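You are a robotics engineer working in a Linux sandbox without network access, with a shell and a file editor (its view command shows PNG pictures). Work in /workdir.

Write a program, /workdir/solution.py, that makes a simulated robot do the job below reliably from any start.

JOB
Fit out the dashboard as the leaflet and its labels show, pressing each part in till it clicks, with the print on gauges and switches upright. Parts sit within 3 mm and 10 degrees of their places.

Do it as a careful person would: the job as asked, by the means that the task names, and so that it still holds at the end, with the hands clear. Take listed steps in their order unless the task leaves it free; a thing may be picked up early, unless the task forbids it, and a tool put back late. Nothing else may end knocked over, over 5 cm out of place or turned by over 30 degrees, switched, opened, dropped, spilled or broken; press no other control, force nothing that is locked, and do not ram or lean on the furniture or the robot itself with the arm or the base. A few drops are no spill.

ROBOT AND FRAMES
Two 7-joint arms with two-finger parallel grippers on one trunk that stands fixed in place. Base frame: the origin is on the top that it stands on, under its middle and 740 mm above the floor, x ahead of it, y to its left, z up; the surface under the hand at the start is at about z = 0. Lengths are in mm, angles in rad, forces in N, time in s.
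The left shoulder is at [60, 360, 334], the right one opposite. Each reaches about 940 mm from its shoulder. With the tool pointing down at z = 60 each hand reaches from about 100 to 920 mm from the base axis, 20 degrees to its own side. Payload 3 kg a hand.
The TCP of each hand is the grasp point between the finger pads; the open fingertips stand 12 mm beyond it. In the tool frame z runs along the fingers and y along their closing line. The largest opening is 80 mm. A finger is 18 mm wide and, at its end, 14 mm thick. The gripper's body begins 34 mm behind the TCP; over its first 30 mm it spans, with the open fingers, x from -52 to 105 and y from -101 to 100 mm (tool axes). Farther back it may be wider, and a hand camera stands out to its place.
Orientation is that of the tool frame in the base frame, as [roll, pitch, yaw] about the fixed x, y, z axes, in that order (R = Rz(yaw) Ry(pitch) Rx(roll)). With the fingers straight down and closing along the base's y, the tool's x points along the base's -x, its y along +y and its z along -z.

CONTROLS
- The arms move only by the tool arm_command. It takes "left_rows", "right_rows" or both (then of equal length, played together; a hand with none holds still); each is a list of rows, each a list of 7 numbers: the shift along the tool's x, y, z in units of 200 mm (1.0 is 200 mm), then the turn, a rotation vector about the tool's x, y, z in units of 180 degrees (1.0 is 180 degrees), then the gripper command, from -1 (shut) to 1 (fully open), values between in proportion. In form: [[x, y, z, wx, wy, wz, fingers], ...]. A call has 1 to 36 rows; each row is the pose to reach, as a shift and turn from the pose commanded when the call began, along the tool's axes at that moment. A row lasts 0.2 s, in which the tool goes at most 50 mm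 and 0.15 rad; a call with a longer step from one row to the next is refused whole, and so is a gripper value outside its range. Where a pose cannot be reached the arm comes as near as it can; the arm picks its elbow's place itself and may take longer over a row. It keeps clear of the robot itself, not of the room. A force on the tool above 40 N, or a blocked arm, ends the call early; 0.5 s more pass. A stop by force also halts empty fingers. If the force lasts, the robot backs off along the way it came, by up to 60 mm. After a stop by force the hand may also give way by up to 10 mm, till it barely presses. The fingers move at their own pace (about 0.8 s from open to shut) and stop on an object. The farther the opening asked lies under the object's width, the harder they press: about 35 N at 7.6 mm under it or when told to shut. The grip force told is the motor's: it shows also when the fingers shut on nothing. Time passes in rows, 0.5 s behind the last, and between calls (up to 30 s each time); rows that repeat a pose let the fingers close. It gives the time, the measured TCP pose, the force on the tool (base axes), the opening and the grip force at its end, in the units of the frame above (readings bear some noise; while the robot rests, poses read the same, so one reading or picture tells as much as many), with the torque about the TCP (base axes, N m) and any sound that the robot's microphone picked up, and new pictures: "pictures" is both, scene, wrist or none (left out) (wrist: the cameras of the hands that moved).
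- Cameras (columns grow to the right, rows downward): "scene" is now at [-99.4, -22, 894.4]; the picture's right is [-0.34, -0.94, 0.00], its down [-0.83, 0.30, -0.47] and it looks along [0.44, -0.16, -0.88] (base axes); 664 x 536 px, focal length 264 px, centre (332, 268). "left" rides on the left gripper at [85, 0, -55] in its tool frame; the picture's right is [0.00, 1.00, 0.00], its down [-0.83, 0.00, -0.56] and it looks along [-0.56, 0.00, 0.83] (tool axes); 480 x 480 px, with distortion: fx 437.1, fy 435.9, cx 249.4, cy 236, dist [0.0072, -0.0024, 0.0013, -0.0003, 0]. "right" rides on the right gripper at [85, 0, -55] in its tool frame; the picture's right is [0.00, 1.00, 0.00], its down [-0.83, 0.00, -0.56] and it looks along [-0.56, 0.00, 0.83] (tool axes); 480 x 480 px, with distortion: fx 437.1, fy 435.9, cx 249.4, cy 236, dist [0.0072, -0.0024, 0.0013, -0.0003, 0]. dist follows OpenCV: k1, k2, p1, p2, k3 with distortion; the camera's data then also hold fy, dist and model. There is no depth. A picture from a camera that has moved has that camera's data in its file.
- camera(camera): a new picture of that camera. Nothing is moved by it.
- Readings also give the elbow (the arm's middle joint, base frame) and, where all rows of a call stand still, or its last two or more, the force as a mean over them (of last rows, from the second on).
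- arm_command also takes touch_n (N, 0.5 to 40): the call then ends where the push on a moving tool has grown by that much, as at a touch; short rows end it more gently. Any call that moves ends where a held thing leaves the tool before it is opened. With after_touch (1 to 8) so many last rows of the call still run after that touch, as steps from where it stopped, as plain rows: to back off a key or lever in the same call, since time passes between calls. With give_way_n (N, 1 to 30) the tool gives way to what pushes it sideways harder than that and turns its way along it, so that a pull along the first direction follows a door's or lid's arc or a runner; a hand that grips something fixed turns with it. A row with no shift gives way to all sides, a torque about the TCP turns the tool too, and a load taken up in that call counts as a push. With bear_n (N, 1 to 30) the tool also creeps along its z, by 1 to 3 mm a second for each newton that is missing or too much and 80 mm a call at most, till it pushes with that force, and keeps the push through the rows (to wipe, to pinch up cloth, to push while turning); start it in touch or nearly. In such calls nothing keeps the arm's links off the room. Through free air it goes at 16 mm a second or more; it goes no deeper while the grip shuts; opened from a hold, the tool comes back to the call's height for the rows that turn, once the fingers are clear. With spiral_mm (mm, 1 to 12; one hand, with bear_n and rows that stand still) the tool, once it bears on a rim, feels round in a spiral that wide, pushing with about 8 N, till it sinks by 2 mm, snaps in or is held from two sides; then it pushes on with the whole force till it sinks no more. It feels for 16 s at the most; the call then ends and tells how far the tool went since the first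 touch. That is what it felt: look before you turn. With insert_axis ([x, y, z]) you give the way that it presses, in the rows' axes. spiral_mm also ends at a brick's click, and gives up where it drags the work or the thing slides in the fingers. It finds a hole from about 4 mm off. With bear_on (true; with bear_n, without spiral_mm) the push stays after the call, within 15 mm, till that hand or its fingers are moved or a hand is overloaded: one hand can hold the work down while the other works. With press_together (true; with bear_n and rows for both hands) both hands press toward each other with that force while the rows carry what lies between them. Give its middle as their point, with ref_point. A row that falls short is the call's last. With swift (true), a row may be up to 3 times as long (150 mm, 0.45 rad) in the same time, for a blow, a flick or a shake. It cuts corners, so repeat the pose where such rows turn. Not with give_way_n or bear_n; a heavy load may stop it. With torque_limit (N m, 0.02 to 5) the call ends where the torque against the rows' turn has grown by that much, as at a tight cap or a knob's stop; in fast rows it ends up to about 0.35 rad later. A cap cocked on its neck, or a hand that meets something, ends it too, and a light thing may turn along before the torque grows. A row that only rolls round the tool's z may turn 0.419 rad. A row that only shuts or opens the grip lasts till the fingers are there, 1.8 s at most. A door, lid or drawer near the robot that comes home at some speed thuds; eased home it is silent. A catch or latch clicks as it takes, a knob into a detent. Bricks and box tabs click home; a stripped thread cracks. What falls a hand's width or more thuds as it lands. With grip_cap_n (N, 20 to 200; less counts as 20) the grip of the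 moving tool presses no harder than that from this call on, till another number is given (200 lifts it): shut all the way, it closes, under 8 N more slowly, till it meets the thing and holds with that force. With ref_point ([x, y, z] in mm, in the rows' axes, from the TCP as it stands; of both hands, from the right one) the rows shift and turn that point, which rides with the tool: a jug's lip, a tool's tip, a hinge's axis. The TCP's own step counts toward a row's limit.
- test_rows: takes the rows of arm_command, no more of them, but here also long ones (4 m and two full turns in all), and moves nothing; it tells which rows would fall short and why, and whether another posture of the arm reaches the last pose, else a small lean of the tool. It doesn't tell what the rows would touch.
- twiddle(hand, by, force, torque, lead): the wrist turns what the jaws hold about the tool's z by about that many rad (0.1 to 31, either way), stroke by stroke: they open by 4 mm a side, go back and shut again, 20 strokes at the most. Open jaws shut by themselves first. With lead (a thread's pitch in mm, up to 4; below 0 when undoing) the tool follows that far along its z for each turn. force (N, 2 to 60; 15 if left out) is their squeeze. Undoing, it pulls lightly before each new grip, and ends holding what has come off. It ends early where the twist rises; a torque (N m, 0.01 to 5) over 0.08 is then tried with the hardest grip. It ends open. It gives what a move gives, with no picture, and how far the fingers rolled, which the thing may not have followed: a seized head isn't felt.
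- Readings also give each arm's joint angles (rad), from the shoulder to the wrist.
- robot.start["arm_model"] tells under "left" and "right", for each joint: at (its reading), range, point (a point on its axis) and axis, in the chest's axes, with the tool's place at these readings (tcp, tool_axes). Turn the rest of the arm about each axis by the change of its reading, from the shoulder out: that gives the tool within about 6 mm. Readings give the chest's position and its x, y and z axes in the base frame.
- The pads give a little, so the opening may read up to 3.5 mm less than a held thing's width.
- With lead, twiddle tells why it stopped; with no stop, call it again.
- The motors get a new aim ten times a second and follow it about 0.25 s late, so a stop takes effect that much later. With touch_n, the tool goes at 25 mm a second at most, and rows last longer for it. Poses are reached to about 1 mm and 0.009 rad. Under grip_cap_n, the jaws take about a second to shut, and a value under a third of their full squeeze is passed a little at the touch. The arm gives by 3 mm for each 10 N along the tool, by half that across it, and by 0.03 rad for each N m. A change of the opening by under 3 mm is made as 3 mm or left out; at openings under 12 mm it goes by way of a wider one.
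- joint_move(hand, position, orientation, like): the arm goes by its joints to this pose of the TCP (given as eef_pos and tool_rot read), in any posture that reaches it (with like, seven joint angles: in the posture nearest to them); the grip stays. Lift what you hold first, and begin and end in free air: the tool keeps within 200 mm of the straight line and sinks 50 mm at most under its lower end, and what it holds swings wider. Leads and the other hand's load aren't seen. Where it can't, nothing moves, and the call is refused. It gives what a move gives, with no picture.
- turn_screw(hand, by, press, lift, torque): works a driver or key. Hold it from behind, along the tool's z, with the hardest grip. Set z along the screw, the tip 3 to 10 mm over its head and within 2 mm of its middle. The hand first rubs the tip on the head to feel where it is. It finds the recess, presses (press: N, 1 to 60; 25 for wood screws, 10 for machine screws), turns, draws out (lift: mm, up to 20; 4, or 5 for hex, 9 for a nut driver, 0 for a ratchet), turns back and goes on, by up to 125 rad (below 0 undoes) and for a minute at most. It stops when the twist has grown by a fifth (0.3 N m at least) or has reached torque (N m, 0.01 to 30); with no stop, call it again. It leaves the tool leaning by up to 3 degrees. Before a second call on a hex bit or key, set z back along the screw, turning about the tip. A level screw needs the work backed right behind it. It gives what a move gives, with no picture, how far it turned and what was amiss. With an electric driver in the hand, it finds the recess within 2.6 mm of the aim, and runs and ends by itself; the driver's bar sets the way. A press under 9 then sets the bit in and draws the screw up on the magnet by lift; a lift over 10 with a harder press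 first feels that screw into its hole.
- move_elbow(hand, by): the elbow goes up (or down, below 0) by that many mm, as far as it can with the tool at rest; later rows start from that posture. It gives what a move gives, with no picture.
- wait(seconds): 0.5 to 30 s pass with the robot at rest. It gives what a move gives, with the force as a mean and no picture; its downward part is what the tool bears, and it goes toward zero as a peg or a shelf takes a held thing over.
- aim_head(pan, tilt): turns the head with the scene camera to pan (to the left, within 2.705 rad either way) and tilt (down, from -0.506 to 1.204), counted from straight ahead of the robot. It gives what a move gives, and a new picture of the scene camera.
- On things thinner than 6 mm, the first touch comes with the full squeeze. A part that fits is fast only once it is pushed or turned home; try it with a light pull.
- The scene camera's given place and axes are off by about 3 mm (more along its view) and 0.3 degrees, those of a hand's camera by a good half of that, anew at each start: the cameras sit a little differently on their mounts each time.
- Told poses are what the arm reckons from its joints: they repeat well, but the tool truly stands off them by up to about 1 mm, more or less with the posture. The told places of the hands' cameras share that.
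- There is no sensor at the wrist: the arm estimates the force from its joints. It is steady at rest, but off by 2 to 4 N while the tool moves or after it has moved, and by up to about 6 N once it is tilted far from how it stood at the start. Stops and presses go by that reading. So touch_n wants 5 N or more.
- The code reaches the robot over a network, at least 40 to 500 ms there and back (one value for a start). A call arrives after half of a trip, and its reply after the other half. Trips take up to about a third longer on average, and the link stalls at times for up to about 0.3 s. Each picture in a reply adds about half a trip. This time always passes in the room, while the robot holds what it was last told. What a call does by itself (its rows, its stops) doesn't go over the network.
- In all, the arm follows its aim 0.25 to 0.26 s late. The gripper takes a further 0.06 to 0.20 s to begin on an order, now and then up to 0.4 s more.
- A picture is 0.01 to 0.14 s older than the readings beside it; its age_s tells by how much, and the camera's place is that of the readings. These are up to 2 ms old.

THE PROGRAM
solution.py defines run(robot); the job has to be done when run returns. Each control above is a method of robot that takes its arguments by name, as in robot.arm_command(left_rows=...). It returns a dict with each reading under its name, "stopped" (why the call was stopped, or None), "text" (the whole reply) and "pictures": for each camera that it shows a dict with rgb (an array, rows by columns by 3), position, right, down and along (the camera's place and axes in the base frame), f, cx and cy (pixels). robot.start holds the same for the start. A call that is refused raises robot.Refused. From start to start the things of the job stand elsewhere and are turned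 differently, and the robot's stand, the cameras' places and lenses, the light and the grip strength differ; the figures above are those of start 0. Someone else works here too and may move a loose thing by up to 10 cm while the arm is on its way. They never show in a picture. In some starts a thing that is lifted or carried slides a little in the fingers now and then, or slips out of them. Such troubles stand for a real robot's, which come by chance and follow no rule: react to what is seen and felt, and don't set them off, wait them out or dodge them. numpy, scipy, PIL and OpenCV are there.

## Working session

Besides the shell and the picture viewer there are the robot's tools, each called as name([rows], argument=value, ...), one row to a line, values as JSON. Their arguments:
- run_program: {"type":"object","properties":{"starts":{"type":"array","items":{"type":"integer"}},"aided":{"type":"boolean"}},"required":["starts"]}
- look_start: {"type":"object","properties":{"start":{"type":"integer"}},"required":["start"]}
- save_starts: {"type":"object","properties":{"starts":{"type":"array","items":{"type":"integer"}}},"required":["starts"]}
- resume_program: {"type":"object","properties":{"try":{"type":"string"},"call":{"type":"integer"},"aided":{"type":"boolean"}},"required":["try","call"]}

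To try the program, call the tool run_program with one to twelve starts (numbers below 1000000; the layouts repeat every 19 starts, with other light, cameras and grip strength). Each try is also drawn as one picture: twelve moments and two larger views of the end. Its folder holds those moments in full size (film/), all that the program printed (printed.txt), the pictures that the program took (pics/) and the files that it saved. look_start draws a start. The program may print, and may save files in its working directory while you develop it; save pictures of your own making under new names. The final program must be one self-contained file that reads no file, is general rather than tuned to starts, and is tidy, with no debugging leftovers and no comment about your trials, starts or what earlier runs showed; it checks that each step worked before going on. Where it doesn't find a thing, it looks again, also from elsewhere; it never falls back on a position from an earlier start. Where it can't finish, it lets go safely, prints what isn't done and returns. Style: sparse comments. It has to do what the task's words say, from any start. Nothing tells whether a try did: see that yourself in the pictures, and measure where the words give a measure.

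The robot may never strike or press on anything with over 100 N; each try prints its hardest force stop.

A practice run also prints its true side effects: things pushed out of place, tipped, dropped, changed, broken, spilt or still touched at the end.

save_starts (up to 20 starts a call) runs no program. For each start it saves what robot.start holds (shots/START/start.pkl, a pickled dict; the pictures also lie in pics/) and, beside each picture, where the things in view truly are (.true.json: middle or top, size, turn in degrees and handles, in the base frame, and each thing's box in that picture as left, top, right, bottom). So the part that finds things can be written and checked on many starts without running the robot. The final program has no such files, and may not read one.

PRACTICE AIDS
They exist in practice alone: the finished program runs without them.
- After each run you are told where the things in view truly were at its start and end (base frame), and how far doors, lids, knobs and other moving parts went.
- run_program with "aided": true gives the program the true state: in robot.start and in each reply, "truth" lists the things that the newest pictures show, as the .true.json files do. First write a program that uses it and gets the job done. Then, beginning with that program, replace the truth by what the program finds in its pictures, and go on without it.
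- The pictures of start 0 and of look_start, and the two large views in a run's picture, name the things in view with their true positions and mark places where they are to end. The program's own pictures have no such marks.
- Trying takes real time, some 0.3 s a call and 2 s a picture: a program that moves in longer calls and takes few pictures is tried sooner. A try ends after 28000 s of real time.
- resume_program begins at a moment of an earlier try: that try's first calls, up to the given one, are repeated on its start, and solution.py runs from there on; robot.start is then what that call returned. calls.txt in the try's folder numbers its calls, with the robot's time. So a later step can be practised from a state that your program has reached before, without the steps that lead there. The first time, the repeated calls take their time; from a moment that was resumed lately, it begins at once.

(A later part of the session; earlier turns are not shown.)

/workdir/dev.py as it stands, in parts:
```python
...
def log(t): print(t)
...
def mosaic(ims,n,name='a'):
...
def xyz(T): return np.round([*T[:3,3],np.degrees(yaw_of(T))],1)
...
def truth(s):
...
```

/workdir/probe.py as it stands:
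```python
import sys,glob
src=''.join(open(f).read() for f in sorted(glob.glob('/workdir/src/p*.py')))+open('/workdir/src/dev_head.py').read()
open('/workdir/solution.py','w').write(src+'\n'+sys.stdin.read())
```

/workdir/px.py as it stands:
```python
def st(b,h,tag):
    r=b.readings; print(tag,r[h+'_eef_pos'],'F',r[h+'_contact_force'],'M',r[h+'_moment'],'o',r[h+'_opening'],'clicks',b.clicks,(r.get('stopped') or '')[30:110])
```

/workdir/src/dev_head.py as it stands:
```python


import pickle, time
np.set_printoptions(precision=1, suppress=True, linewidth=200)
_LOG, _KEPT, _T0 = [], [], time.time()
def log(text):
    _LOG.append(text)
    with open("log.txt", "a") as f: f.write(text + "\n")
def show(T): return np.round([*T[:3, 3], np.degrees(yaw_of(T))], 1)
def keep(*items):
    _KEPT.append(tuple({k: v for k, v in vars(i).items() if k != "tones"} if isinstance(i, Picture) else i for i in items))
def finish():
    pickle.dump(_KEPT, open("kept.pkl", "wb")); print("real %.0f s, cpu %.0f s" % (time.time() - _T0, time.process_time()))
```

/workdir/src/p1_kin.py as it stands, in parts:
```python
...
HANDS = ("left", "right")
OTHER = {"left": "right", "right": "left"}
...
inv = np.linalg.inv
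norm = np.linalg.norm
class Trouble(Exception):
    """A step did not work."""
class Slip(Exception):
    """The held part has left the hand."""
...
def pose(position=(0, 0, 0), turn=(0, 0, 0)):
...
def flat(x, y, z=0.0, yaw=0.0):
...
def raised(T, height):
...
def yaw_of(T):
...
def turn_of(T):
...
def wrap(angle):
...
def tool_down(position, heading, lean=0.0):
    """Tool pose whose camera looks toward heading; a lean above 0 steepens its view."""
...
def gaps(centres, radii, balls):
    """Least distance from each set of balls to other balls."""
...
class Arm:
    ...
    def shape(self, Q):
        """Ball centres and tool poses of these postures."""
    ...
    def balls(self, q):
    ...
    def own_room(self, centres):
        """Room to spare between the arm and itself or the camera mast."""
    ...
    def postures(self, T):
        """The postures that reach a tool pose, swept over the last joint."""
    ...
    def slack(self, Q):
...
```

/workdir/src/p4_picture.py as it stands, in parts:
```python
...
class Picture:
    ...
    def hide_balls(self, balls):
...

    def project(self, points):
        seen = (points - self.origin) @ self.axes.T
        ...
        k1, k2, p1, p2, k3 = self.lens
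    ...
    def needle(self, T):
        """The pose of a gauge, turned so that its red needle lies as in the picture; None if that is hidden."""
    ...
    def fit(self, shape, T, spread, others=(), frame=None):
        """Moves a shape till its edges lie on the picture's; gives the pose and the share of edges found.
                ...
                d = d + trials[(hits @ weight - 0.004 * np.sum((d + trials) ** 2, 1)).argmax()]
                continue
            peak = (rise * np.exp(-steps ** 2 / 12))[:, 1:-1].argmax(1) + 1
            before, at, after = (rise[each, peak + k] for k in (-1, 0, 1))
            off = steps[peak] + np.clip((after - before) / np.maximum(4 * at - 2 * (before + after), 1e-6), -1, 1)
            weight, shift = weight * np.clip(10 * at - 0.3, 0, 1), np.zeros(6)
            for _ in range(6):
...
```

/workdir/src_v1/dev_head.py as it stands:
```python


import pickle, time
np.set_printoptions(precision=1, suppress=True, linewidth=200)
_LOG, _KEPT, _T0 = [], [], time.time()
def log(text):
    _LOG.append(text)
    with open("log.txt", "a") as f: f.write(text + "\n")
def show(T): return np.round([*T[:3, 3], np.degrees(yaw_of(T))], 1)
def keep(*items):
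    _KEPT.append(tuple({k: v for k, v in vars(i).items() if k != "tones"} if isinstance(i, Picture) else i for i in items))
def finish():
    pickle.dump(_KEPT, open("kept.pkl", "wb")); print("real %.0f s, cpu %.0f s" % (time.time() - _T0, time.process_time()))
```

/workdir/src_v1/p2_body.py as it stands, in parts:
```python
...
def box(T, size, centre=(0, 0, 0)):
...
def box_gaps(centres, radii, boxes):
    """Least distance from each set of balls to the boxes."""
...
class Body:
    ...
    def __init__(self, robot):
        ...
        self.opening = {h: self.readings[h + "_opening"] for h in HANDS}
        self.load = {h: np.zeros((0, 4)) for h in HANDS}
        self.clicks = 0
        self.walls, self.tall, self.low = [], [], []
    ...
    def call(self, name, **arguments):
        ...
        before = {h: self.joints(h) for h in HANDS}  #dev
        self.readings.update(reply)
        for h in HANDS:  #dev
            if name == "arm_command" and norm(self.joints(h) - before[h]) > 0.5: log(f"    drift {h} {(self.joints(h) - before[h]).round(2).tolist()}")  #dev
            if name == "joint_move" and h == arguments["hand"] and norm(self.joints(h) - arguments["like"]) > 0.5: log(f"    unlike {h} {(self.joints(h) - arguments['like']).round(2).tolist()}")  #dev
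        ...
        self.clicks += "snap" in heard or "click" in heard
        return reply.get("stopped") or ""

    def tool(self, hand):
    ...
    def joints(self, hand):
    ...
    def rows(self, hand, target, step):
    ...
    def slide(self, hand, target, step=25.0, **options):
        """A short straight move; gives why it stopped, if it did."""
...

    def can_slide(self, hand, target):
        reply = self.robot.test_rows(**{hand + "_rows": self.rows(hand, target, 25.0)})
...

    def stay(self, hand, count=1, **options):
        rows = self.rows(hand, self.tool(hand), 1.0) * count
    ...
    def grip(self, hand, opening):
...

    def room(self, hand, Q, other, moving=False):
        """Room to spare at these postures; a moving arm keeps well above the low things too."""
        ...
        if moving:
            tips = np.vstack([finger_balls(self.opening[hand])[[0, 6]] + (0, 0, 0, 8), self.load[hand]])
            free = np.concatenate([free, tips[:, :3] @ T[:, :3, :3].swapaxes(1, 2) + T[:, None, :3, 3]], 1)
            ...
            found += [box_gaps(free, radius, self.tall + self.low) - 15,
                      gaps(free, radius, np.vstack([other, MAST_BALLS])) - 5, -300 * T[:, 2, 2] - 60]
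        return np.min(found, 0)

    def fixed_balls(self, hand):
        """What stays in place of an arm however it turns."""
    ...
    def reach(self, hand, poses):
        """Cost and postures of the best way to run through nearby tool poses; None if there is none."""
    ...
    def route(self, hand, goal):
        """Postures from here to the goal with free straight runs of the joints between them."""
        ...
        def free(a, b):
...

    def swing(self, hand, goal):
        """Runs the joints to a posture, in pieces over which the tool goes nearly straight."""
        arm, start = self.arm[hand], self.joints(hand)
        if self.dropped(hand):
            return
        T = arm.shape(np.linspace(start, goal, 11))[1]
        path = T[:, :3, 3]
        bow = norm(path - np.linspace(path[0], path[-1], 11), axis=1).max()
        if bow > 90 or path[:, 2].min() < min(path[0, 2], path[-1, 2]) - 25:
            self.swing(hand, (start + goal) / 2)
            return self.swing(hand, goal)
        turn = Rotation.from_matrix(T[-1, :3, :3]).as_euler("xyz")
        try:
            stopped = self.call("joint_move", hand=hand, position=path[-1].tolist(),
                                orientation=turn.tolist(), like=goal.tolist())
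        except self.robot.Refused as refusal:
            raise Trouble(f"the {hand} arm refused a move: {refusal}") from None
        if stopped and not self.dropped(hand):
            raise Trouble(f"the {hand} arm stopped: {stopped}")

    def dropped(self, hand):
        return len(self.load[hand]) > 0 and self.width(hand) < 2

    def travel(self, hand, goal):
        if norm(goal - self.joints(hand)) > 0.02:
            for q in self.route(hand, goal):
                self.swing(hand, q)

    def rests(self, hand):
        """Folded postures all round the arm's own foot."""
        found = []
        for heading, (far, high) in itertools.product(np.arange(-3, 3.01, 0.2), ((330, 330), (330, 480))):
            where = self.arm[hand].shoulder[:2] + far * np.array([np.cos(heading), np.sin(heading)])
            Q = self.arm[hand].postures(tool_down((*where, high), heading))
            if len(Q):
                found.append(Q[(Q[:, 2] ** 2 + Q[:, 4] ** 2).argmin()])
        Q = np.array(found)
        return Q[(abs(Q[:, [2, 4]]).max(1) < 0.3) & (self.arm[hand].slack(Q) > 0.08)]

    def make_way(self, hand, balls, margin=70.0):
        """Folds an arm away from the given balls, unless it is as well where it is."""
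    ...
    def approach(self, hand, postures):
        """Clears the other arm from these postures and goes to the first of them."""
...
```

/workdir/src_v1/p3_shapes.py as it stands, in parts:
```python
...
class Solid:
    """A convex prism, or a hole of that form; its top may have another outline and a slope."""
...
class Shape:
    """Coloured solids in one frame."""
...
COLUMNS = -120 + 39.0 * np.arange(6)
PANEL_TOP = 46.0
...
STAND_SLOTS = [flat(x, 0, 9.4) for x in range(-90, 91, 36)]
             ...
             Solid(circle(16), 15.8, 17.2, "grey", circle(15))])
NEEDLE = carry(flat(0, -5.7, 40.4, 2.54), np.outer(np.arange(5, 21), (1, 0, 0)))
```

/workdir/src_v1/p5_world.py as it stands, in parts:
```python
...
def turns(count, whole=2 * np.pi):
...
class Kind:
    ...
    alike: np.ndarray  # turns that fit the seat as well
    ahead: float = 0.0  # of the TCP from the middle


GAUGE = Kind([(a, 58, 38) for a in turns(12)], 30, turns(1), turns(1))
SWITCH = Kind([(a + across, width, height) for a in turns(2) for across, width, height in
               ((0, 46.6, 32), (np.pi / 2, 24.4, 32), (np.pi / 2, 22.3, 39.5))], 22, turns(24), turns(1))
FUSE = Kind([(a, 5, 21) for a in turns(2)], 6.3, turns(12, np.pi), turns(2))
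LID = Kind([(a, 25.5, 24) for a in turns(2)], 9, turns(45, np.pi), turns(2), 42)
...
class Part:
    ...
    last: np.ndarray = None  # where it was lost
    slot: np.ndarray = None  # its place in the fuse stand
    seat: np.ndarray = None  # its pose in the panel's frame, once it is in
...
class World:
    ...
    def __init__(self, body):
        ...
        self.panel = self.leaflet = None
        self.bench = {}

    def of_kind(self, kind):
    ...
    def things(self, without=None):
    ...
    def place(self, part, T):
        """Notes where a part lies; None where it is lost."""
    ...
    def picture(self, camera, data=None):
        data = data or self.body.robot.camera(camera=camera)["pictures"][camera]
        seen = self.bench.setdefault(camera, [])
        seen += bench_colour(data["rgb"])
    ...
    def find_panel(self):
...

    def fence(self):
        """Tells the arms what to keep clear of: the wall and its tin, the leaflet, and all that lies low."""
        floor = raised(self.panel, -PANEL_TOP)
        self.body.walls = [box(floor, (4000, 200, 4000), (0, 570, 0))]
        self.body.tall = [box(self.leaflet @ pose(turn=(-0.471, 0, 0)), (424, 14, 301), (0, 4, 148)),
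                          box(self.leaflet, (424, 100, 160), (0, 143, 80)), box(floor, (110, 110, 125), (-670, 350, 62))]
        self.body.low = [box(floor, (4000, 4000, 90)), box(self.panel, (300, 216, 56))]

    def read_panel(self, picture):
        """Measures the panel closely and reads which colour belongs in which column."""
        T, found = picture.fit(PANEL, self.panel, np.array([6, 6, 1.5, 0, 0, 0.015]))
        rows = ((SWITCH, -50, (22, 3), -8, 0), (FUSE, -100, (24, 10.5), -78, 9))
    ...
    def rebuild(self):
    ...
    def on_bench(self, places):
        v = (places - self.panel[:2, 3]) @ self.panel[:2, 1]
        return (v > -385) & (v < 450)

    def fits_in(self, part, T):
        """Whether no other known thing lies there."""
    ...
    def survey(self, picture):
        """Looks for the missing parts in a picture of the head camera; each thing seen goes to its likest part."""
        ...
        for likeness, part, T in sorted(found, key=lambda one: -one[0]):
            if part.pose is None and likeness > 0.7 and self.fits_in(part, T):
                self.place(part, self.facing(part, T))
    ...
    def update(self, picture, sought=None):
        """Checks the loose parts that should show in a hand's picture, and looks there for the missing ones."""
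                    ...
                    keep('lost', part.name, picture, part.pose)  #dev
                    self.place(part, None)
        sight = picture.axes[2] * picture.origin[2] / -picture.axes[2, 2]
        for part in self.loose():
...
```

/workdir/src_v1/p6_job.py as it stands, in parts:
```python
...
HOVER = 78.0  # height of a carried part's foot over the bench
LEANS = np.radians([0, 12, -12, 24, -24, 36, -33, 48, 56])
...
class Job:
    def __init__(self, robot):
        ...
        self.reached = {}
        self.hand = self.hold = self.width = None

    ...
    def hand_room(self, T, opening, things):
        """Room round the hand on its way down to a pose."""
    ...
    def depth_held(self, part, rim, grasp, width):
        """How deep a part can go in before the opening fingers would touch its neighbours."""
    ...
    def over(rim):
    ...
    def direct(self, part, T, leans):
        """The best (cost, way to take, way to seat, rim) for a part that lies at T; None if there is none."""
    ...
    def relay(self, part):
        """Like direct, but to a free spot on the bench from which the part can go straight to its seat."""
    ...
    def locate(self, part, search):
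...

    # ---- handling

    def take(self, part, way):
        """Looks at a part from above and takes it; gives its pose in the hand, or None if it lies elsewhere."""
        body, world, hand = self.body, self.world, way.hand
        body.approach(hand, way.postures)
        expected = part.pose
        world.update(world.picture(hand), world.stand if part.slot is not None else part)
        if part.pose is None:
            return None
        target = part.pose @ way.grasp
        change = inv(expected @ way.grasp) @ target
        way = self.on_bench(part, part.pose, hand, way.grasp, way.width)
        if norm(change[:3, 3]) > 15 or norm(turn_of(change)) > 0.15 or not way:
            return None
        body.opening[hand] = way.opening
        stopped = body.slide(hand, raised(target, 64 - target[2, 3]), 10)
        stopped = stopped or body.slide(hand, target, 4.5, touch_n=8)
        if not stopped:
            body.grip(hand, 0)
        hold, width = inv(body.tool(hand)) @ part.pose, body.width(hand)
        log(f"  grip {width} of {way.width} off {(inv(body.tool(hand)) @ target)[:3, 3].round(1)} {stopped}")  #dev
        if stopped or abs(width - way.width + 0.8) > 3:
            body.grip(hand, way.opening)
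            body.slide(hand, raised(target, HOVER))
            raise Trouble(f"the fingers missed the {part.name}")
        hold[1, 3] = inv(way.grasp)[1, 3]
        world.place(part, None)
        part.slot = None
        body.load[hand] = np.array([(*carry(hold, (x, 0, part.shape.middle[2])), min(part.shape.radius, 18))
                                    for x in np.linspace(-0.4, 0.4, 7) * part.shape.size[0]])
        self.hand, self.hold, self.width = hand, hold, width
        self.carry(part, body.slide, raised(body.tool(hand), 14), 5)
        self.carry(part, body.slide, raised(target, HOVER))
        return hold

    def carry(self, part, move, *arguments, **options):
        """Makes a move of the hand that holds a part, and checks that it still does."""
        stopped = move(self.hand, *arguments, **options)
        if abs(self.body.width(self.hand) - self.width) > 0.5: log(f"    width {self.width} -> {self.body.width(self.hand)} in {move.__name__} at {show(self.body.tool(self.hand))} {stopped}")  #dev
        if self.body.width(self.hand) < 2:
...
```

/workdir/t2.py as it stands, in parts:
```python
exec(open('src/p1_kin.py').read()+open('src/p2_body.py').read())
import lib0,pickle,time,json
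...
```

```bash
cd /workdir && cat > e.py <<'E'
def sub(f,a,b,n=1):
    f='/workdir/src/'+f; s=open(f).read(); assert s.count(a)>=1,(f,a); open(f,'w').write(s.replace(a,b) if n==0 else s.replace(a,b,n))
def cut(f,a,b,new):
    f='/workdir/src/'+f; s=open(f).read(); i=s.index(a); j=s.index(b,i) if b else len(s); open(f,'w').write(s[:i]+new+s[j:])
E
python - <<'E'
from e import *
f='p2_body.py'
sub(f,'''        self.load = {h: np.zeros((0, 4)) for h in HANDS}
''','''        self.load = {h: [] for h in HANDS}
        self.bumps = {h: [] for h in HANDS}
''')
sub(f,'''        return reply.get("stopped") or ""
''','''        stopped = reply.get("stopped") or ""
        for hand in HANDS:
            if self.load[hand] and ("left the tool" in stopped or self.width(hand) < 2):
                self.load[hand] = []
                raise Slip()
        return stopped
''')
cut(f,'    def can_slide','    def stay','')
sub(f,'''    def room(self''','''    def push(self, hand, force, **options):
        """Bears straight down; tells whether something clicked."""
        clicks = self.clicks
        self.stay(hand, 3, bear_n=force, insert_axis=(-self.tool(hand)[2, :3]).tolist(), **options)
        return self.clicks > clicks

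    def room(self''')
sub(f,'''(0, 0, 0, 8), self.load[hand]])''','''(0, 0, 0, 8), *self.load[hand]])''')
sub(f,'''- 5, -300 * T[:, 2, 2] - 60]
''','''- 5,
                      -300 * T[:, 2, 2] - 60, 620 - T[:, 2, 3]]
            found += [200 * (norm(Q - bump, axis=1) - 0.3) for bump in self.bumps[hand]]
''')
cut(f,'    def swing','    def make_way','''    def swing(self, hand, goal):
        """Runs the joints to a posture, in pieces over which the tool goes nearly straight; tells if they got there."""
        arm, start = self.arm[hand], self.joints(hand)
        poses = arm.shape(np.linspace(start, goal, 11))[1]
        path = poses[:, :3, 3]
        bow = norm(path - np.linspace(path[0], path[-1], 11), axis=1).max()
        if bow > 90 or path[:, 2].min() < min(path[0, 2], path[-1, 2]) - 25:
            return self.swing(hand, (start + goal) / 2) and self.swing(hand, goal)
        turn = Rotation.from_matrix(poses[-1, :3, :3]).as_euler("xyz")
        try:
            stopped = self.call("joint_move", hand=hand, position=path[-1].tolist(),
                                orientation=turn.tolist(), like=goal.tolist())
        except self.robot.Refused:
            log(f"    refused {hand} {start.round(2).tolist()} {goal.round(2).tolist()}")  #dev
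            return not any(self.slide(hand, T, 30) for T in poses[2:7:2]) and False
        if stopped:
            ahead = goal - self.joints(hand)
            self.bumps[hand].append(self.joints(hand) + 0.3 * ahead / max(norm(ahead), 0.3))
            raise Trouble(f"the {hand} arm met something")
        return norm(self.joints(hand) - goal) < 0.8

    def travel(self, hand, goal):
        target = self.arm[hand].shape(goal)[1][0]
        for attempt in range(6):
            off = inv(self.tool(hand)) @ target
            if norm(off[:3, 3]) < 4 and norm(turn_of(off)) < 0.03 and norm(self.joints(hand) - goal) < 1 + attempt / 2:
                return
            all(self.swing(hand, q) for q in self.route(hand, goal))
        raise Trouble(f"the {hand} arm does not get there")

    def rests(self, hand):
        """Folded postures ahead and to either side of the arm's own foot."""
        found = []
        for heading, (far, high) in itertools.product(np.linspace(-1.6, 1.6, 17), ((330, 330), (330, 480), (470, 400))):
            where = self.arm[hand].shoulder[:2] + far * np.array([np.cos(heading), np.sin(heading)])
            Q = self.arm[hand].postures(tool_down((*where, high), heading))
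            if len(Q):
                found.append(Q[(Q[:, 2] ** 2 + Q[:, 4] ** 2).argmin()])
        Q = np.array(found)
        return Q[(abs(Q[:, [2, 4]]).max(1) < 0.3) & (self.arm[hand].slack(Q) > 0.08)]

''')
sub(f,'''            return not any(self.slide(hand, T, 30) for T in poses[2:7:2]) and False
''','''            any(self.slide(hand, T, 30) for T in poses[2:7:2])
            return False
''')
f='p3_shapes.py'
sub(f,'NEEDLE =','''PADS = Shape([Solid((np.array(piece) * (side, 1))[::side], 92, 92.01, "black") for side in (1, -1) for piece in (
    [(52.1, 34.0), (41.0, 35.1), (36.8, 29.1), (36.3, 27.4), (37.2, 25.8), (47.0, 25.6)],
    [(52.1, 34.0), (50.8, 42.2), (38.1, 40.4), (35.9, 38.5), (35.2, 36.1), (34.8, 32.9), (35.4, 30.2), (36.8, 29.1)],
    [(50.8, 42.2), (47.5, 48.5), (39.3, 48.5), (37.4, 42.6), (38.1, 40.0)])], 0.8)  # open, in their camera's frame
NEEDLE =''')
f='p4_picture.py'
sub(f,'''    def project(self''','''    def misplacement(self):
        """How far a hand's camera sits from its told place, by the open pads; a list that is empty where unsure."""
        camera = pose(self.origin, Rotation.from_matrix(self.axes.T).as_rotvec())
        T, found = self.fit(PADS, camera, np.array([2, 2, 2.5, 0, 0, 0.003]), frame=camera)
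        return [-(inv(camera) @ T)[:3, 3]] if found > 0.6 else []

    def project(self''')
f='p5_world.py'
sub(f,'''        self.bench = {}
''','''        self.bench = {camera: [] for camera in ("scene", *HANDS)}
        self.mount = {hand: [] for hand in HANDS}
        for hand in HANDS:
            self.picture(hand, body.readings["pictures"][hand])
''')
sub(f,'''self.bench.setdefault(camera, [])''','self.bench[camera]')
sub(f,'''                continue
            picture.hide_balls(self.body.fixed_balls(hand))''','''                continue
            if self.body.width(hand) > 79.7:
                self.mount[hand] += picture.misplacement()
            picture.origin += np.median(self.mount[hand] or [np.zeros(3)], 0) @ picture.axes
            picture.hide_balls(self.body.fixed_balls(hand))''')
cut(f,'    def fence','    def read_panel','''    def fence(self):
        """Tells the arms what to keep clear of: the wall and its shelf, the leaflet, the next benches and all that lies low."""
        floor = raised(self.panel, -PANEL_TOP)
        self.body.walls = [box(floor, (4000, 200, 4000), (0, 570, 0))]
        self.body.tall = [box(self.leaflet @ pose(turn=(-0.471, 0, 0)), (424, 14, 301), (0, 4, 148)),
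                          box(self.leaflet, (424, 100, 160), (0, 143, 80)), box(floor, (4000, 500, 600), (0, 480, 1060))]
        for side in (-1, 1):
            self.body.tall += [box(floor, (110, 110, 125), (670 * side, 350, 62)), box(floor, (1000, 900, 600), (1380 * side, 50, 0))]
        self.body.low = [box(floor, (4000, 4000, 90)), box(self.panel, (300, 216, 56))]

''')
sub(f,'''        v = (places - self.panel[:2, 3]) @ self.panel[:2, 1]
        return (v > -385) & (v < 450)
''','''        u, v = np.moveaxis((places - self.panel[:2, 3]) @ self.panel[:2, :2], -1, 0)
        return (abs(u) < 620) & (v > -385) & (v < 400)
''')
sub(f,'''    ahead: float = 0.0  # of the TCP from the middle
''','''    ahead: float = 0.0  # of the TCP from the middle
    slope: float = 0.0  # of its top, along y
''')
cut(f,'SWITCH = Kind','FUSE = Kind','''SWITCH = Kind([(a + across, width, 39.5) for a in turns(2) for across, width in ((0, 42), (np.pi / 2, 22.3))],
              22, turns(24), turns(1), slope=0.1)
''')
sub(f,'''    slot: np.ndarray = None''','''    absent: tuple = ()  # places where a hand's camera did not find it
    slot: np.ndarray = None''')
sub(f,'''            if part.pose is None and likeness > 0.7 and self.fits_in(part, T):''','''            new = all(norm(T[:2, 3] - place) > 25 for place in part.absent)
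            if part.pose is None and likeness > 0.7 and new and self.fits_in(part, T):''')
sub(f,'''                    self.place(part, None)
        sight''','''                    part.absent += (part.pose[:2, 3],)
                    self.place(part, None)
        sight''')
f='p6_job.py'
cut(f,'    # ---- handling','def run','''    # ---- handling

    def take(self, part, way):
        """Looks at a part from above and takes it; tells whether it lay as expected."""
        body, world, hand = self.body, self.world, way.hand
        body.approach(hand, way.postures)
        expected = part.pose
        world.update(world.picture(hand), world.stand if part.slot is not None else part)
        if part.pose is None:
            return False
        target = part.pose @ way.grasp
        change = inv(expected @ way.grasp) @ target
        way = self.on_bench(part, part.pose, hand, way.grasp, way.width)
        if norm(change[:3, 3]) > 15 or norm(turn_of(change)) > 0.15 or not way:
            return False
        body.opening[hand] = way.opening
        stopped = body.slide(hand, raised(target, 64 - target[2, 3]), 10) or body.slide(hand, target, 4.5, touch_n=8)
        if not stopped:
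            body.grip(hand, 0)
        hold, width = inv(body.tool(hand)) @ part.pose, body.width(hand)
        log(f"  grip {width} of {way.width} off {(inv(body.tool(hand)) @ target)[:3, 3].round(1)} {stopped[:60]}")  #dev
        if stopped or abs(width - way.width + 0.8) > 3:
            body.grip(hand, way.opening + 4)
            body.slide(hand, raised(target, HOVER))
            raise Trouble(f"the fingers missed the {part.name}")
        hold[1, 3] = inv(way.grasp)[1, 3]
        world.place(part, None)
        part.slot = None
        body.load[hand] = [(*carry(hold, (x, 0, part.shape.middle[2])), min(part.shape.radius, 18))
                           for x in np.linspace(-0.4, 0.4, 7) * part.shape.size[0]]
        self.hand, self.hold = hand, hold
        body.slide(hand, raised(body.tool(hand), 14), 5)
        body.slide(hand, raised(target, HOVER))
        return True

    def held(self):
        return self.body.tool(self.hand) @ self.hold

    def bring_to(self, T, step, **options):
        """Slides the held part to a pose."""
        return self.body.slide(self.hand, T @ inv(self.hold), step, **options)

    def let_go(self, opening):
        self.body.load[self.hand], self.hold = [], None
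        self.body.grip(self.hand, opening)

    def rise(self):
        T = self.body.tool(self.hand)
        self.body.slide(self.hand, raised(T, max(HOVER + 50 - T[2, 3], 10)))

    def set_down(self, part, way, T):
        self.body.approach(self.hand, way.postures)
        self.see_held(part, self.world.picture(self.hand))
        self.bring_to(raised(T, 8), 12, touch_n=8) or self.bring_to(raised(T, -3), 1.2, touch_n=5)
        self.world.place(part, self.held())
        self.let_go(way.opening)
        self.rise()

    def see_held(self, part, picture):
        """Measures how the part sits in the hand; it may have slid."""
        tool = self.body.tool(self.hand)
        (T, found), (slid, better) = (picture.fit(part.shape, self.held(), np.array(spread), self.world.things(), tool)
                                      for spread in ((0.6, 0.5, 0.6, 0.005, 0.01, 0.005), (3, 1, 3, 0.01, 0.08, 0.01)))
        a, b = (inv(tool) @ X @ inv(self.hold) for X in (T, slid))  #dev
        log(f"  hand {found:.2f} {a[:3, 3].round(1)} {np.degrees(turn_of(a)).round(1)} slid {better:.2f} {b[:3, 3].round(1)} {np.degrees(turn_of(b)).round(1)} width {self.body.width(self.hand)}" + " SLID" * bool(better > found + 0.15))  #dev
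        keep("hand", part.name, picture, tool, self.hold, T, self.world.panel, self.body.width(self.hand))  #dev
        if better > found + 0.15:
            T, found = slid, better
        if part.kind is GAUGE and picture.needle(T) is not None:
            log(f"  needle {np.degrees(yaw_of(inv(T) @ picture.needle(T))):.1f}")  #dev
            T = picture.needle(T)
        if found > 0.3:
            self.hold = inv(tool) @ T

    def enter(self, part, way, rim):
        """Puts the held part into its hole as far as the fingers allow; gives its depth and the rim as seen."""
        body, world, hand, kind = self.body, self.world, self.hand, part.kind
        body.approach(hand, way.postures)
        picture, clicks = world.picture(hand), body.clicks
        self.see_held(part, picture)
        room = self.depth_held(part, rim, inv(self.hold), body.width(hand))
        panel, found = picture.fit(world.board, world.panel, np.array([1.5, 1.5, 1.5, 0.004, 0.004, 0.005]),
                                   [(part.shape, self.held())], rim)
        if found > 0.3:
            rim = panel @ inv(world.panel) @ rim

        def depth():
            return rim[2, 3] - self.held()[2, 3]

        stopped = self.bring_to(raised(rim, 9), 12, touch_n=8) or self.bring_to(raised(rim, 3), 1.5, touch_n=6)
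        aim = (inv(rim) @ self.held())[:3, 3].round(1)  #dev
        stopped = stopped or self.bring_to(raised(rim, -room), 1.2, touch_n=6)
        log(f"  hole {found:.2f} {(rim - world.panel @ part.rim)[:3, 3].round(1)} aim {aim} in {depth():.1f} of {room} clicks {body.clicks - clicks}")  #dev
        if -6 < depth() < 2.5 and body.clicks == clicks:
            body.push(hand, 10, spiral_mm=4)
            log(f"  spiral {depth():.1f} off {(inv(rim) @ self.held())[:2, 3].round(1)} clicks {body.clicks - clicks}")  #dev
        for force in (15, 26):
            if depth() >= 2.5 and body.clicks == clicks and room > kind.depth - 2:
                body.push(hand, force)
                log(f"  push {force} {depth():.1f} off {(inv(rim) @ self.held())[:2, 3].round(1)} clicks {body.clicks - clicks}")  #dev
        return depth(), rim

    def insert(self, part, way, rim):
        body, world, hand, kind = self.body, self.world, self.hand, part.kind
        clicks = body.clicks
        for _ in range(3):
            depth, seen = self.enter(part, way, rim)
            if depth >= 2.5 or body.clicks > clicks:
                break
            body.slide(hand, self.over(rim) @ way.grasp, 10)
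        else:
            raise Trouble(f"the {part.name} does not go in")
        self.let_go(body.width(hand) + 7)
        if body.clicks == clicks:
            self.press(part, seen, kind.depth - depth)
        self.rise()
        if body.clicks == clicks:
            raise Trouble(f"the {part.name} did not click")
        part.seat = raised(part.rim, -kind.depth) @ flat(0, 0, 0, round((yaw_of(rim) - yaw_of(world.panel)) / np.pi) * np.pi)
        world.rebuild()

    def press(self, part, rim, proud):
        """Presses a part home, with the foremost point of the shut fingertips on the middle of its top."""
        body, hand, kind = self.body, self.hand, part.kind
        top, T = carry(rim, (0, 0, part.shape.size[2] - kind.depth)), body.tool(hand)
        facing = T[:3, :3].T @ rim[:3, :3] @ (0, kind.slope, -1)
        tip = T[:3, :3] @ (np.clip(10 * facing, -1, 1) * (7, 10, 12))
        body.slide(hand, raised(T, max(top[2] + proud + 10 - tip[2] - T[2, 3], 0)), 10)
        body.grip(hand, 0)
        if body.width(hand) > 3:
            log(f"  shut on it {body.width(hand)}")  #dev
            return body.grip(hand, body.width(hand) + 10)
        T[:3, 3] = top - tip
        body.slide(hand, raised(T, proud + 6), 10)
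        body.slide(hand, raised(T, 3), 3, touch_n=8)
        for force, options in ((20, {}), (30, {}), (30, {"spiral_mm": 2})):
            clicked = body.push(hand, force, **options)
            log(f"  press {force} {options}: top {(body.tool(hand) - T)[:3, 3].round(1)} clicks {clicked}")  #dev
            if clicked:
                return

    def bring(self, part):
        """Plans a way for a loose part and follows it, to its seat or to a better spot on the bench."""
        plan = self.direct(part, part.pose, LEANS)
        seated = plan is not None and (plan[0] < 14 or part.kind is FUSE)
        if not seated:
            other = self.relay(part)
            seated = plan is not None and (other is None or plan[0] < other[0])
            plan = plan if seated else other
        if plan is None:
            part.absent += (part.pose[:2, 3],)
            self.world.place(part, None)
            raise Trouble(f"the {part.name} is out of reach")
        cost, take, put, goal = plan
        log(f"{part.name}: t {self.body.readings['time_s']:.0f} {take.hand} cost {cost:.1f} head {np.degrees(yaw_of(take.grasp)) + 180:.0f} lean {np.degrees(np.arcsin(-take.grasp[2, 0])):.0f} h {take.grasp[2, 3]} {'' if seated else 'RELAY'}")  #dev
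        try:
            if self.take(part, take):
                (self.insert if seated else self.set_down)(part, put, goal)
        except Slip:
            part.last = self.held()
            log(f"SLIP {part.name} at {show(part.last)} call {self.body.calls} from {show(take.grasp)}")  #dev
            self.let_go(take.opening)
            self.rise()
            raise Trouble(f"the {part.name} slipped out") from None
        except Trouble:
            if self.hold is not None:
                self.set_down(part, take, part.last)
            raise

    def fit_part(self, part):
        search = self.search()
        for _ in range(8):
            try:
                self.locate(part, search)
                self.bring(part)
            except Trouble as trouble:
                log(f"TROUBLE {trouble} (call {self.body.calls})")  #dev
                if self.hold is not None:
                    raise
                if "to be seen" in str(trouble) or "not click" in str(trouble): return  #dev
            if part.seat is not None:
                return


''')
sub(f,"self.hand = self.hold = self.width = None","self.hand = self.hold = None")
sub('p2_body.py','''        self.readings.update(reply)
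''','''        self.readings.update(reply)
        self.calls = getattr(self, "calls", 0) + 1  #dev
''')
sub('p5_world.py','''        data = data or self.body.robot.camera(camera=camera)["pictures"][camera]
''','''        self.body.calls = getattr(self.body, "calls", 0) + (data is None)  #dev
        data = data or self.body.robot.camera(camera=camera)["pictures"][camera]
''')
E
cat > t10.py <<'E'
from dev import *
class F(Fake):
    def camera(s,camera): return s.start
def setup(s):
    j=Job(F(start(s))); w=j.world; w.survey(w.find_panel())
    for k,u in enumerate(COLUMNS): w.of_kind(SWITCH)[k].rim=flat(u,-8); w.of_kind(FUSE)[k].rim=flat(u,-78,9); f=w.of_kind(FUSE)[k]; f.slot=STAND_SLOTS[k]; f.pose=None if w.stand.pose is None else w.stand.pose@f.slot
    for p in w.parts:
        if p.pose is None: continue
        if p.kind is SWITCH and abs(wrap(yaw_of(p.pose)-yaw_of(w.panel)))>1.57: p.pose=p.pose@flat(0,0,0,np.pi)
        if p.kind is GAUGE: p.pose=flat(*p.pose[:3,3],yaw_of(w.panel))
    return j,w
def seat(w,p): p.pose=p.slot=None; p.seat=raised(p.rim,-p.kind.depth); w.rebuild()
if __name__=='__main__':
  for s in map(int,sys.argv[1:]):
    j,w=setup(s); line=''
    for p in w.parts:
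        t=time.time()
        if p.pose is None: line+=' [?]'; continue
        plan=j.direct(p,p.pose,LEANS); tag=''
        if not plan or plan[0]>14:
            o=j.relay(p) if p.kind is not FUSE else None
            if o and (not plan or o[0]<plan[0]): plan=o; tag='R'
        if plan: line+=' %s%s%d/%d:%.0f'%(tag,plan[1].hand[0],(np.degrees(yaw_of(plan[1].grasp))+180.5)%360,np.round(np.degrees(np.arcsin(-plan[1].grasp[2,0]))),plan[0])
        else: line+=' [X %s %s]'%(p.name,xyz(p.pose))
        if time.time()-t>8: line+='(%.0fs)'%(time.time()-t)
        seat(w,p)
    print(s,line,flush=True)
E
nproc; python build.py; export OMP_NUM_THREADS=1 OPENBLAS_NUM_THREADS=1; seq 0 18 | xargs -P 4 -n 1 python t10.py 2>&1 | sort -n
```

```text
2
0  r210/0:2 l30/0:2 r150/0:2 l90/0:2 l0/0:1 l0/0:2 l270/0:2 r180/0:3 r90/-36:7 r0/-36:5 r0/-24:4 r0/-12:4 r0/0:3 r0/0:2 r0/0:2 r180/0:2 r60/0:1 r120/0:4 r60/0:2
1  l60/0:2 l60/0:2 r120/0:2 l0/0:1 l0/0:1 l0/0:2 l0/0:2 r180/0:3 r90/-48:6 r0/-36:5 r0/-12:4 r0/-12:3 r0/0:3 r0/0:2 r0/0:2 [?] r60/0:1 r120/0:3 r90/0:2
2  r240/12:5 l60/0:2 r60/0:2 l0/0:1 l180/24:5 l0/0:2 l270/12:4 r180/0:2 l0/24:5 r0/-36:6 r0/-24:5 r0/-12:4 r0/0:3 r0/0:3 r0/0:4 r180/0:3 r120/0:2 r120/0:2 r150/0:2
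3  l30/0:2 l60/0:2 r120/0:2 l0/0:1 l180/12:4 l0/0:2 l270/0:2 l180/-12:3 r180/12:4 r0/-24:5 r0/-12:4 r0/-12:3 r0/0:3 r0/0:2 r0/0:2 r180/0:2 r30/0:1 r120/0:2 r60/0:2
4  r90/0:2 l60/0:2 r120/0:2 l90/0:2 [X ANCHOR switch [ 704.1 -445.4    0.  -104.9]] l0/0:2 l0/0:2 r180/0:2 r180/0:3 r0/-24:5 r0/-12:5 r0/-12:4 r0/0:3 r0/0:2 r0/0:2 r180/0:3 r60/0:1 r60/0:2 r90/0:2
5  r210/0:2 l60/0:2 r150/0:2 l0/0:1 l0/0:1 l0/0:2 l0/0:2 r180/0:3 r180/-12:4 r0/-24:5 r0/-12:4 r0/-12:4 r0/0:3 r0/0:2 r0/0:2 r180/0:2 r60/0:1 r90/0:2 r60/0:2
6  r270/12:4 l60/0:1 r150/0:2 l0/0:1 l270/0:3 l0/0:1 r90/-48:7 l180/-12:3 l180/-24:5 r0/-24:5 r0/-24:4 r0/-12:4 r0/0:3 r0/0:2 r0/0:2 r180/0:4 r120/0:2 r60/0:2 r60/0:1
7  r210/0:3 l30/0:2 r120/0:2 l0/0:1 r0/0:2 l0/0:2 l0/0:2 r180/0:2 l0/24:4 r0/-24:5 r0/-12:4 r0/-12:3 r0/0:2 r0/0:2 r0/0:2 r180/0:3 r90/0:2 r60/0:3 r60/0:1
8  l60/0:2 r60/0:2 r180/0:2 l0/0:1 l0/0:1 l0/0:2 l270/12:4 r180/0:2 r180/0:3 r0/-24:5 r0/-12:4 r0/-12:4 r0/0:3 r0/0:2 r0/0:2 r180/0:2 r120/0:2 r120/0:2 r150/0:1
9  l0/-24:5 l60/0:2 r60/0:2 l90/0:2 l0/0:1 l270/0:2 l0/0:2 r180/0:2 [X PUMP switch [ 104.2 -246.7    0.   -74.6]] r0/-36:5 r0/-24:4 r0/-12:3 r0/0:3 r0/0:2 r0/0:2 r180/0:2 r30/0:1 r60/0:1 r30/0:1
10  r240/24:5 l60/0:2 r150/0:2 l90/0:2 l270/0:2 l0/0:1 l270/0:3 l0/0:3 l180/-12:6 r0/-36:5 r0/-24:5 r0/-12:4 r0/0:3 r0/0:2 r0/0:2 r180/0:3 r60/0:1 r60/0:2 r60/0:1
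11  r90/0:2 l60/0:2 r120/0:2 l0/0:2 l270/0:2 l0/0:1 l0/0:2 r180/0:2 l180/-24:6 r0/-24:5 r0/-12:4 r0/-12:3 r0/0:3 r0/0:2 r0/0:2 r180/0:2 r60/0:1 r60/0:2 r60/0:2
12  l120/0:2 l60/0:2 l120/0:3 l90/0:1 l180/0:2 l180/0:2 l180/0:2 l180/0:2 l0/0:3 [X 5 A fuse [ 170.   228.5    9.4 -123.1]] r180/12:4 r180/0:2 r180/0:3 r0/0:4 r0/24:5 r180/0:2 r150/0:1 r150/-12:3 l30/0:2
13  r210/0:3 r120/0:2 r120/0:2 l0/0:1 l270/0:2 l0/0:2 l270/33:6 r0/0:2 r90/-24:4 r0/-24:5 r0/-12:4 r0/-12:3 r0/0:2 r0/0:2 r0/0:2 r180/0:2 r60/0:1 r30/0:2 r30/0:1
14  r210/0:2 l30/0:2 r180/0:2 l0/0:1 l0/0:1 l0/0:2 l270/12:4 l0/0:3 r90/-36:6 r0/-24:6 r0/-24:5 r0/-12:4 r0/0:3 r0/0:3 r180/0:2 r180/0:2 r90/0:2 r120/0:2 r120/0:1
15  r240/0:3 l30/0:2 r120/0:2 l0/0:1 r0/-56:7 l0/0:2 l0/0:2 r180/0:4 r90/-56:8 r0/-24:5 r0/-24:5 r0/-12:4 r0/0:3 r0/0:2 r0/0:2 r180/0:2 r90/0:1 r60/0:2 r60/0:1
16  r120/-24:4 l60/0:2 r120/0:2 l90/0:2 l270/0:2 l0/0:2 l0/12:3 l180/-12:4 r90/-36:6 r0/-36:5 r0/-24:5 r0/-12:4 r0/0:3 r0/0:2 r0/0:2 r180/0:3 r90/0:2 r60/0:2 r60/0:2
17  l180/24:5 l60/0:2 r180/0:2 l90/0:2 l0/0:1 l0/0:1 l0/0:2 r180/0:2 r90/-36:6 r0/-36:5 r0/-24:4 r0/-12:3 r0/0:3 r0/0:2 r0/0:2 r180/0:2 r60/0:1 r60/0:3 r90/0:1
18  r210/0:2 l30/0:2 r180/0:2 l90/0:1 l270/0:3 l270/0:2 l0/0:2 r180/0:2 r90/-12:4 r0/-24:5 r0/-12:4 r0/-12:4 r180/0:3 r180/0:2 r180/0:2 r180/0:2 r120/0:3 r120/0:2 r180/0:1
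```

```bash
cd /workdir && sed -i 's/np.arcsin(-take.grasp\[2, 0\])/np.arcsin(take.grasp[2, 0])/' src/p6_job.py && sed -i 's/np.arcsin(-plan/np.arcsin(plan/' t10.py && cat > t16.py <<'E'
from t10 import *
def why(j,hand,T):
    b=j.body; arm=b.arm[hand]; Q=arm.postures(T); n0=len(Q); Q=Q[(arm.slack(Q)>0.08)&(Q[:,3]>0.62)]
    if not len(Q): return f'{n0} none'
    c,_=arm.shape(Q); free,r=c[:,arm.link>1],arm.radius[arm.link>1]
    F=np.array([arm.own_room(c),gaps(free,r,b.fixed_balls(OTHER[hand]))-30,box_gaps(free,r,b.walls)-50,box_gaps(free,r,b.tall)-10,(free[...,2]-r).min(1)-8])
    k=F.min(0).argmax(); return F[:,k].round(0)
for s,name in ((9,'PUMP switch'),(12,'5 A fuse')):
    j,w=setup(s)
    for p in w.parts:
        if p.name==name: break
        seat(w,p)
    print(s,xyz(p.pose),xyz(w.panel), [(t['name'],t['centre']) for t in truth(s) if 'switch' in t['name']][:6])
    for hand,(heading,width,height),lean in itertools.product(HANDS,p.kind.grips,LEANS):
        g=flat(0,0,0,heading)@tool_down((0,0,height),0,lean)
        a,b=why(j,hand,p.pose@g),why(j,hand,raised(p.pose@g,HOVER))
        if not isinstance(a,str) and not isinstance(b,str) and min(a.min(),b.min())>-45:
            print(hand,round(np.degrees(heading)),round(np.degrees(lean)),a,b,round(j.hand_room(p.pose@g,width+7,w.things(p)),1))
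E
python t16.py; python - <<'E'
from dev import *
mosaic([start(s)['pictures']['scene']['rgb'][100:480,100:600] for s in (4,9,12)],3)
E
```

```text
9 [ 104.2 -246.7    0.   -74.6] [ 453.4 -301.5   45.9  -44.6] [('rocker switch', [279.0, -133.0, 18.0]), ('rocker switch', [196.0, -204.0, 18.0]), ('rocker switch', [218.0, -88.0, 18.0]), ('rocker switch', [165.0, -127.0, 18.0]), ('rocker switch', [255.0, -10.0, 18.0]), ('rocker switch', [102.0, -247.0, 18.0])]
left 0 0 [-26. -34. 253.  58.  65.] [ 56. -24.  55. 101. 142.] 30.5
left 0 -12 [  0. -21. 252.  -7.  46.] [ 57. -10.  77. 154. 124.] 30.0
left 0 -24 [  6.  -9. 249.  -4.  26.] [ 62.   4.  75. 152. 104.] 29.7
left 0 -33 [ 44.  -1.  62. 100.   9.] [ 69.  13.  95. 141.  87.] 21.2
left 90 12 [ 67. -41. 180. 149.  58.] [ 64. -30. 166. 122. 136.] 30.0
left 90 24 [ 63. -29. 180. 149.  48.] [ 61. -18.  77. 153. 126.] 29.7
left 90 36 [ 57. -19. 178. 151.  36.] [ 67. -11.  72. 152. 114.] 29.7
left 90 48 [ 55. -10. 177. 153.  23.] [ 60.  -0. 112. 152. 101.] 29.9
left 90 56 [ 55.  -4. 175. 154.  14.] [ 57.   8. 127. 149.  92.] 25.3
left 180 12 [ 44. -44. 179. 149.  58.] [ 48. -40. 168. 116. 136.] 30.0
left 180 24 [ 64. -32. 161. 155.  48.] [ 59. -32. 165. 116. 126.] 29.7
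left 180 36 [ 53. -20. 148. 156.  36.] [ 64. -19. 154. 121. 114.] 29.7
left 180 48 [ 15.  -5. 112. 148.  23.] [ 25.  -3. 129. 131. 101.] 29.9
left 180 56 [ -7.   7. 182. 148.  14.] [  6.   9. 177. 116.  92.] 25.3
left 270 -12 [ 67. -41. 181. 149.  46.] [ 64. -30. 166. 122. 124.] 30.0
left 270 -24 [ 81. -29. 181. 149.  26.] [ 74. -17. 167. 120. 104.] 29.7
left 270 -33 [ 88. -21. 180. 150.   9.] [ 83.  -7. 167. 122.  87.] 21.2
right 0 -12 [-19. 346. 457. 242.  46.] [-36. 324. 446. 277. 124.] 30.0
right 90 56 [ -2. 353. 397. 170.  14.] [  9. 294. 396. 205.  92.] 25.3
right 180 48 [ -3. 288. 486. 231.  23.] [ -1. 288. 486. 261. 101.] 29.9
right 180 56 [ -7. 267. 475. 227.  14.] [  6. 271. 401. 231.  92.] 25.3
12 [ 170.   228.5    9.4 -123.1] [ 410.8  258.    45.9 -135.1] [('rocker switch', [564.0, 391.0, 18.0]), ('rocker switch', [374.0, 474.0, 18.0]), ('rocker switch', [495.0, 462.0, 18.0]), ('rocker switch', [428.0, 548.0, 18.0]), ('rocker switch', [575.0, 518.0, 18.0]), ('rocker switch', [683.0, 534.0, 18.0])]
left 0 0 [-24. 370. 405. 285.  55.] [-21. 445. 437. 317. 133.] 2.7
left 0 12 [-17. 351. 421. 283.  49.] [ -3. 323. 401. 307. 127.] 2.2
left 0 -12 [-29. 451. 469. 289.  37.] [-15. 462. 465. 319. 115.] 2.2
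left 0 -24 [-34. 463. 432. 291.  16.] [-28. 473. 475. 320.  94.] 1.9
left 0 -33 [-36. 471. 438. 292.   0.] [-21. 481. 438. 320.  78.] 1.9
left 0 48 [  5. 294. 459. 269.  14.] [-33. 295. 436. 297.  92.] -2.4
left 0 56 [  3. 274. 429. 266.   4.] [ 13. 279. 458. 292.  83.] -4.4
left 180 0 [-24. 371. 402. 283.  55.] [-21. 374. 402. 317. 133.] 2.7
left 180 12 [-29. 404. 412. 289.  49.] [-15. 415. 466. 319. 127.] 2.2
left 180 -12 [-17. 352. 421. 283.  37.] [ -3. 325. 401. 307. 115.] 2.2
left 180 24 [-34. 422. 419. 291.  39.] [-28. 433. 475. 320. 117.] 1.9
left 180 36 [-36. 441. 428. 292.  27.] [-22. 451. 434. 320. 105.] 1.5
right 0 0 [ 87. -26.  61.  68.  55.] [ 87. -12.  31.  57. 133.] 2.7
right 0 12 [ 82. -19.   7.  -4.  49.] [ 83.  -5.  -2.  -3. 127.] 2.2
right 0 -12 [ 89. -31.  45.  28.  37.] [ 88. -17.  34.  29. 115.] 2.2
right 0 24 [ 55. -12.  -5.  -5.  39.] [ 76.   3.   3.  36. 117.] 1.9
right 0 -24 [ 91. -36.  67.  46.  16.] [ 89. -20.  58.  49.  94.] 1.9
right 0 36 [41. -4.  6.  1. 27.] [ 69.  10.  10.  60. 105.] 1.9
right 0 -33 [ 91. -38.  90.  65.   0.] [ 90. -23.  81.  54.  78.] 1.9
right 0 48 [  3.   3. 257.  76.  14.] [38. 16. 16. 71. 92.] -2.4
right 0 56 [ 3.  7. 68. 88.  4.] [ 13.  19. 207. 164.  82.] -4.4
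right 180 0 [ 59. -26.  54.  57.  55.] [ 59. -12.  27.  45. 133.] 2.7
right 180 12 [ 58. -31.  41.  22.  49.] [ 58. -17.  33.  25. 127.] 2.2
right 180 -12 [ 62. -19.   2.  -5.  37.] [ 62.  -5.  -1.   1. 115.] 2.2
right 180 24 [ 57. -36.  65.  43.  39.] [ 57. -20.  58.  47. 117.] 1.9
right 180 -24 [ -1. -12. 255.  17.  16.] [66.  3.  7. 45. 94.] 0.3
right 180 36 [ 56. -38.  99.  70.  27.] [ 57. -24.  90.  61. 105.] 1.5
right 180 -33 [ 15.  -6. 254.   5.   0.] [71.  8.  9. 57. 78.] -6.6
right 180 48 [ 55. -39. 146.  98.  14.] [ 56. -26. 133.  94.  92.] -7.1
right 180 56 [ 57. -38. 198. 177.   4.] [ 55. -27. 172. 125.  82.] -13.4
```

View /workdir/v/a.png

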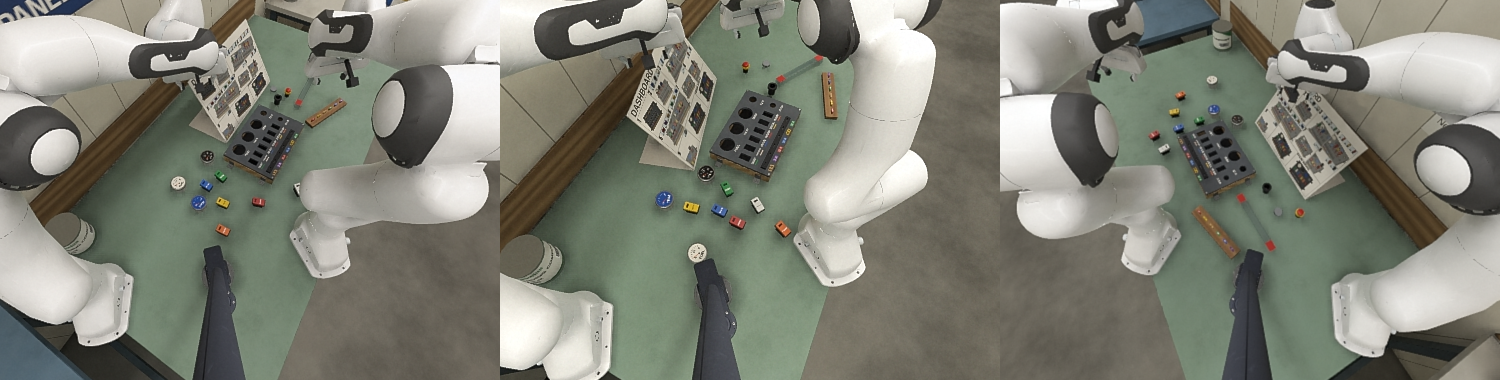

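```bash
cd /workdir && (cat px.py; cat <<'E'
def run(robot):
    j=Job(robot); b,w=j.body,j.world; w.find_panel()
    if yaw_of(w.panel)>-1.5: T,hand,grips=flat(102,-247,0,np.radians(-74.6)),'left',SWITCH.grips
    else: T,hand,grips=flat(170,228.5,9.4,np.radians(-123)),'right',FUSE.grips
    arm=b.arm[hand]; n=0
    for (heading,width,height),lean in itertools.product(grips,LEANS):
        G=T@flat(0,0,0,heading)@tool_down((0,0,height),0,lean)
        way=b.reach(hand,[raised(G,150)])
        Q=arm.postures(G)
        if not way or not len(Q): continue
        q=Q[norm(Q-way[1][0],axis=1).argmin()]; c=arm.shape(q)[0]; g=gaps(c[:,arm.link>1],arm.radius[arm.link>1],b.fixed_balls(OTHER[hand]))[0]
        if not -8<g<30: continue
        try: b.approach(hand,way[1])
        except Trouble as t: print('T',t); continue
        g2=gaps(c[:,arm.link>1],arm.radius[arm.link>1],b.balls(OTHER[hand]))[0]
        r=robot.test_rows(**{hand+'_rows':b.rows(hand,G,10)})
        print(round(np.degrees(heading)),round(np.degrees(lean)),round(g),round(g2),r['text'][:230].replace('\n',' | ')); n+=1
        if n>8: break
E
) | python probe.py
```

```text
(no output)
```

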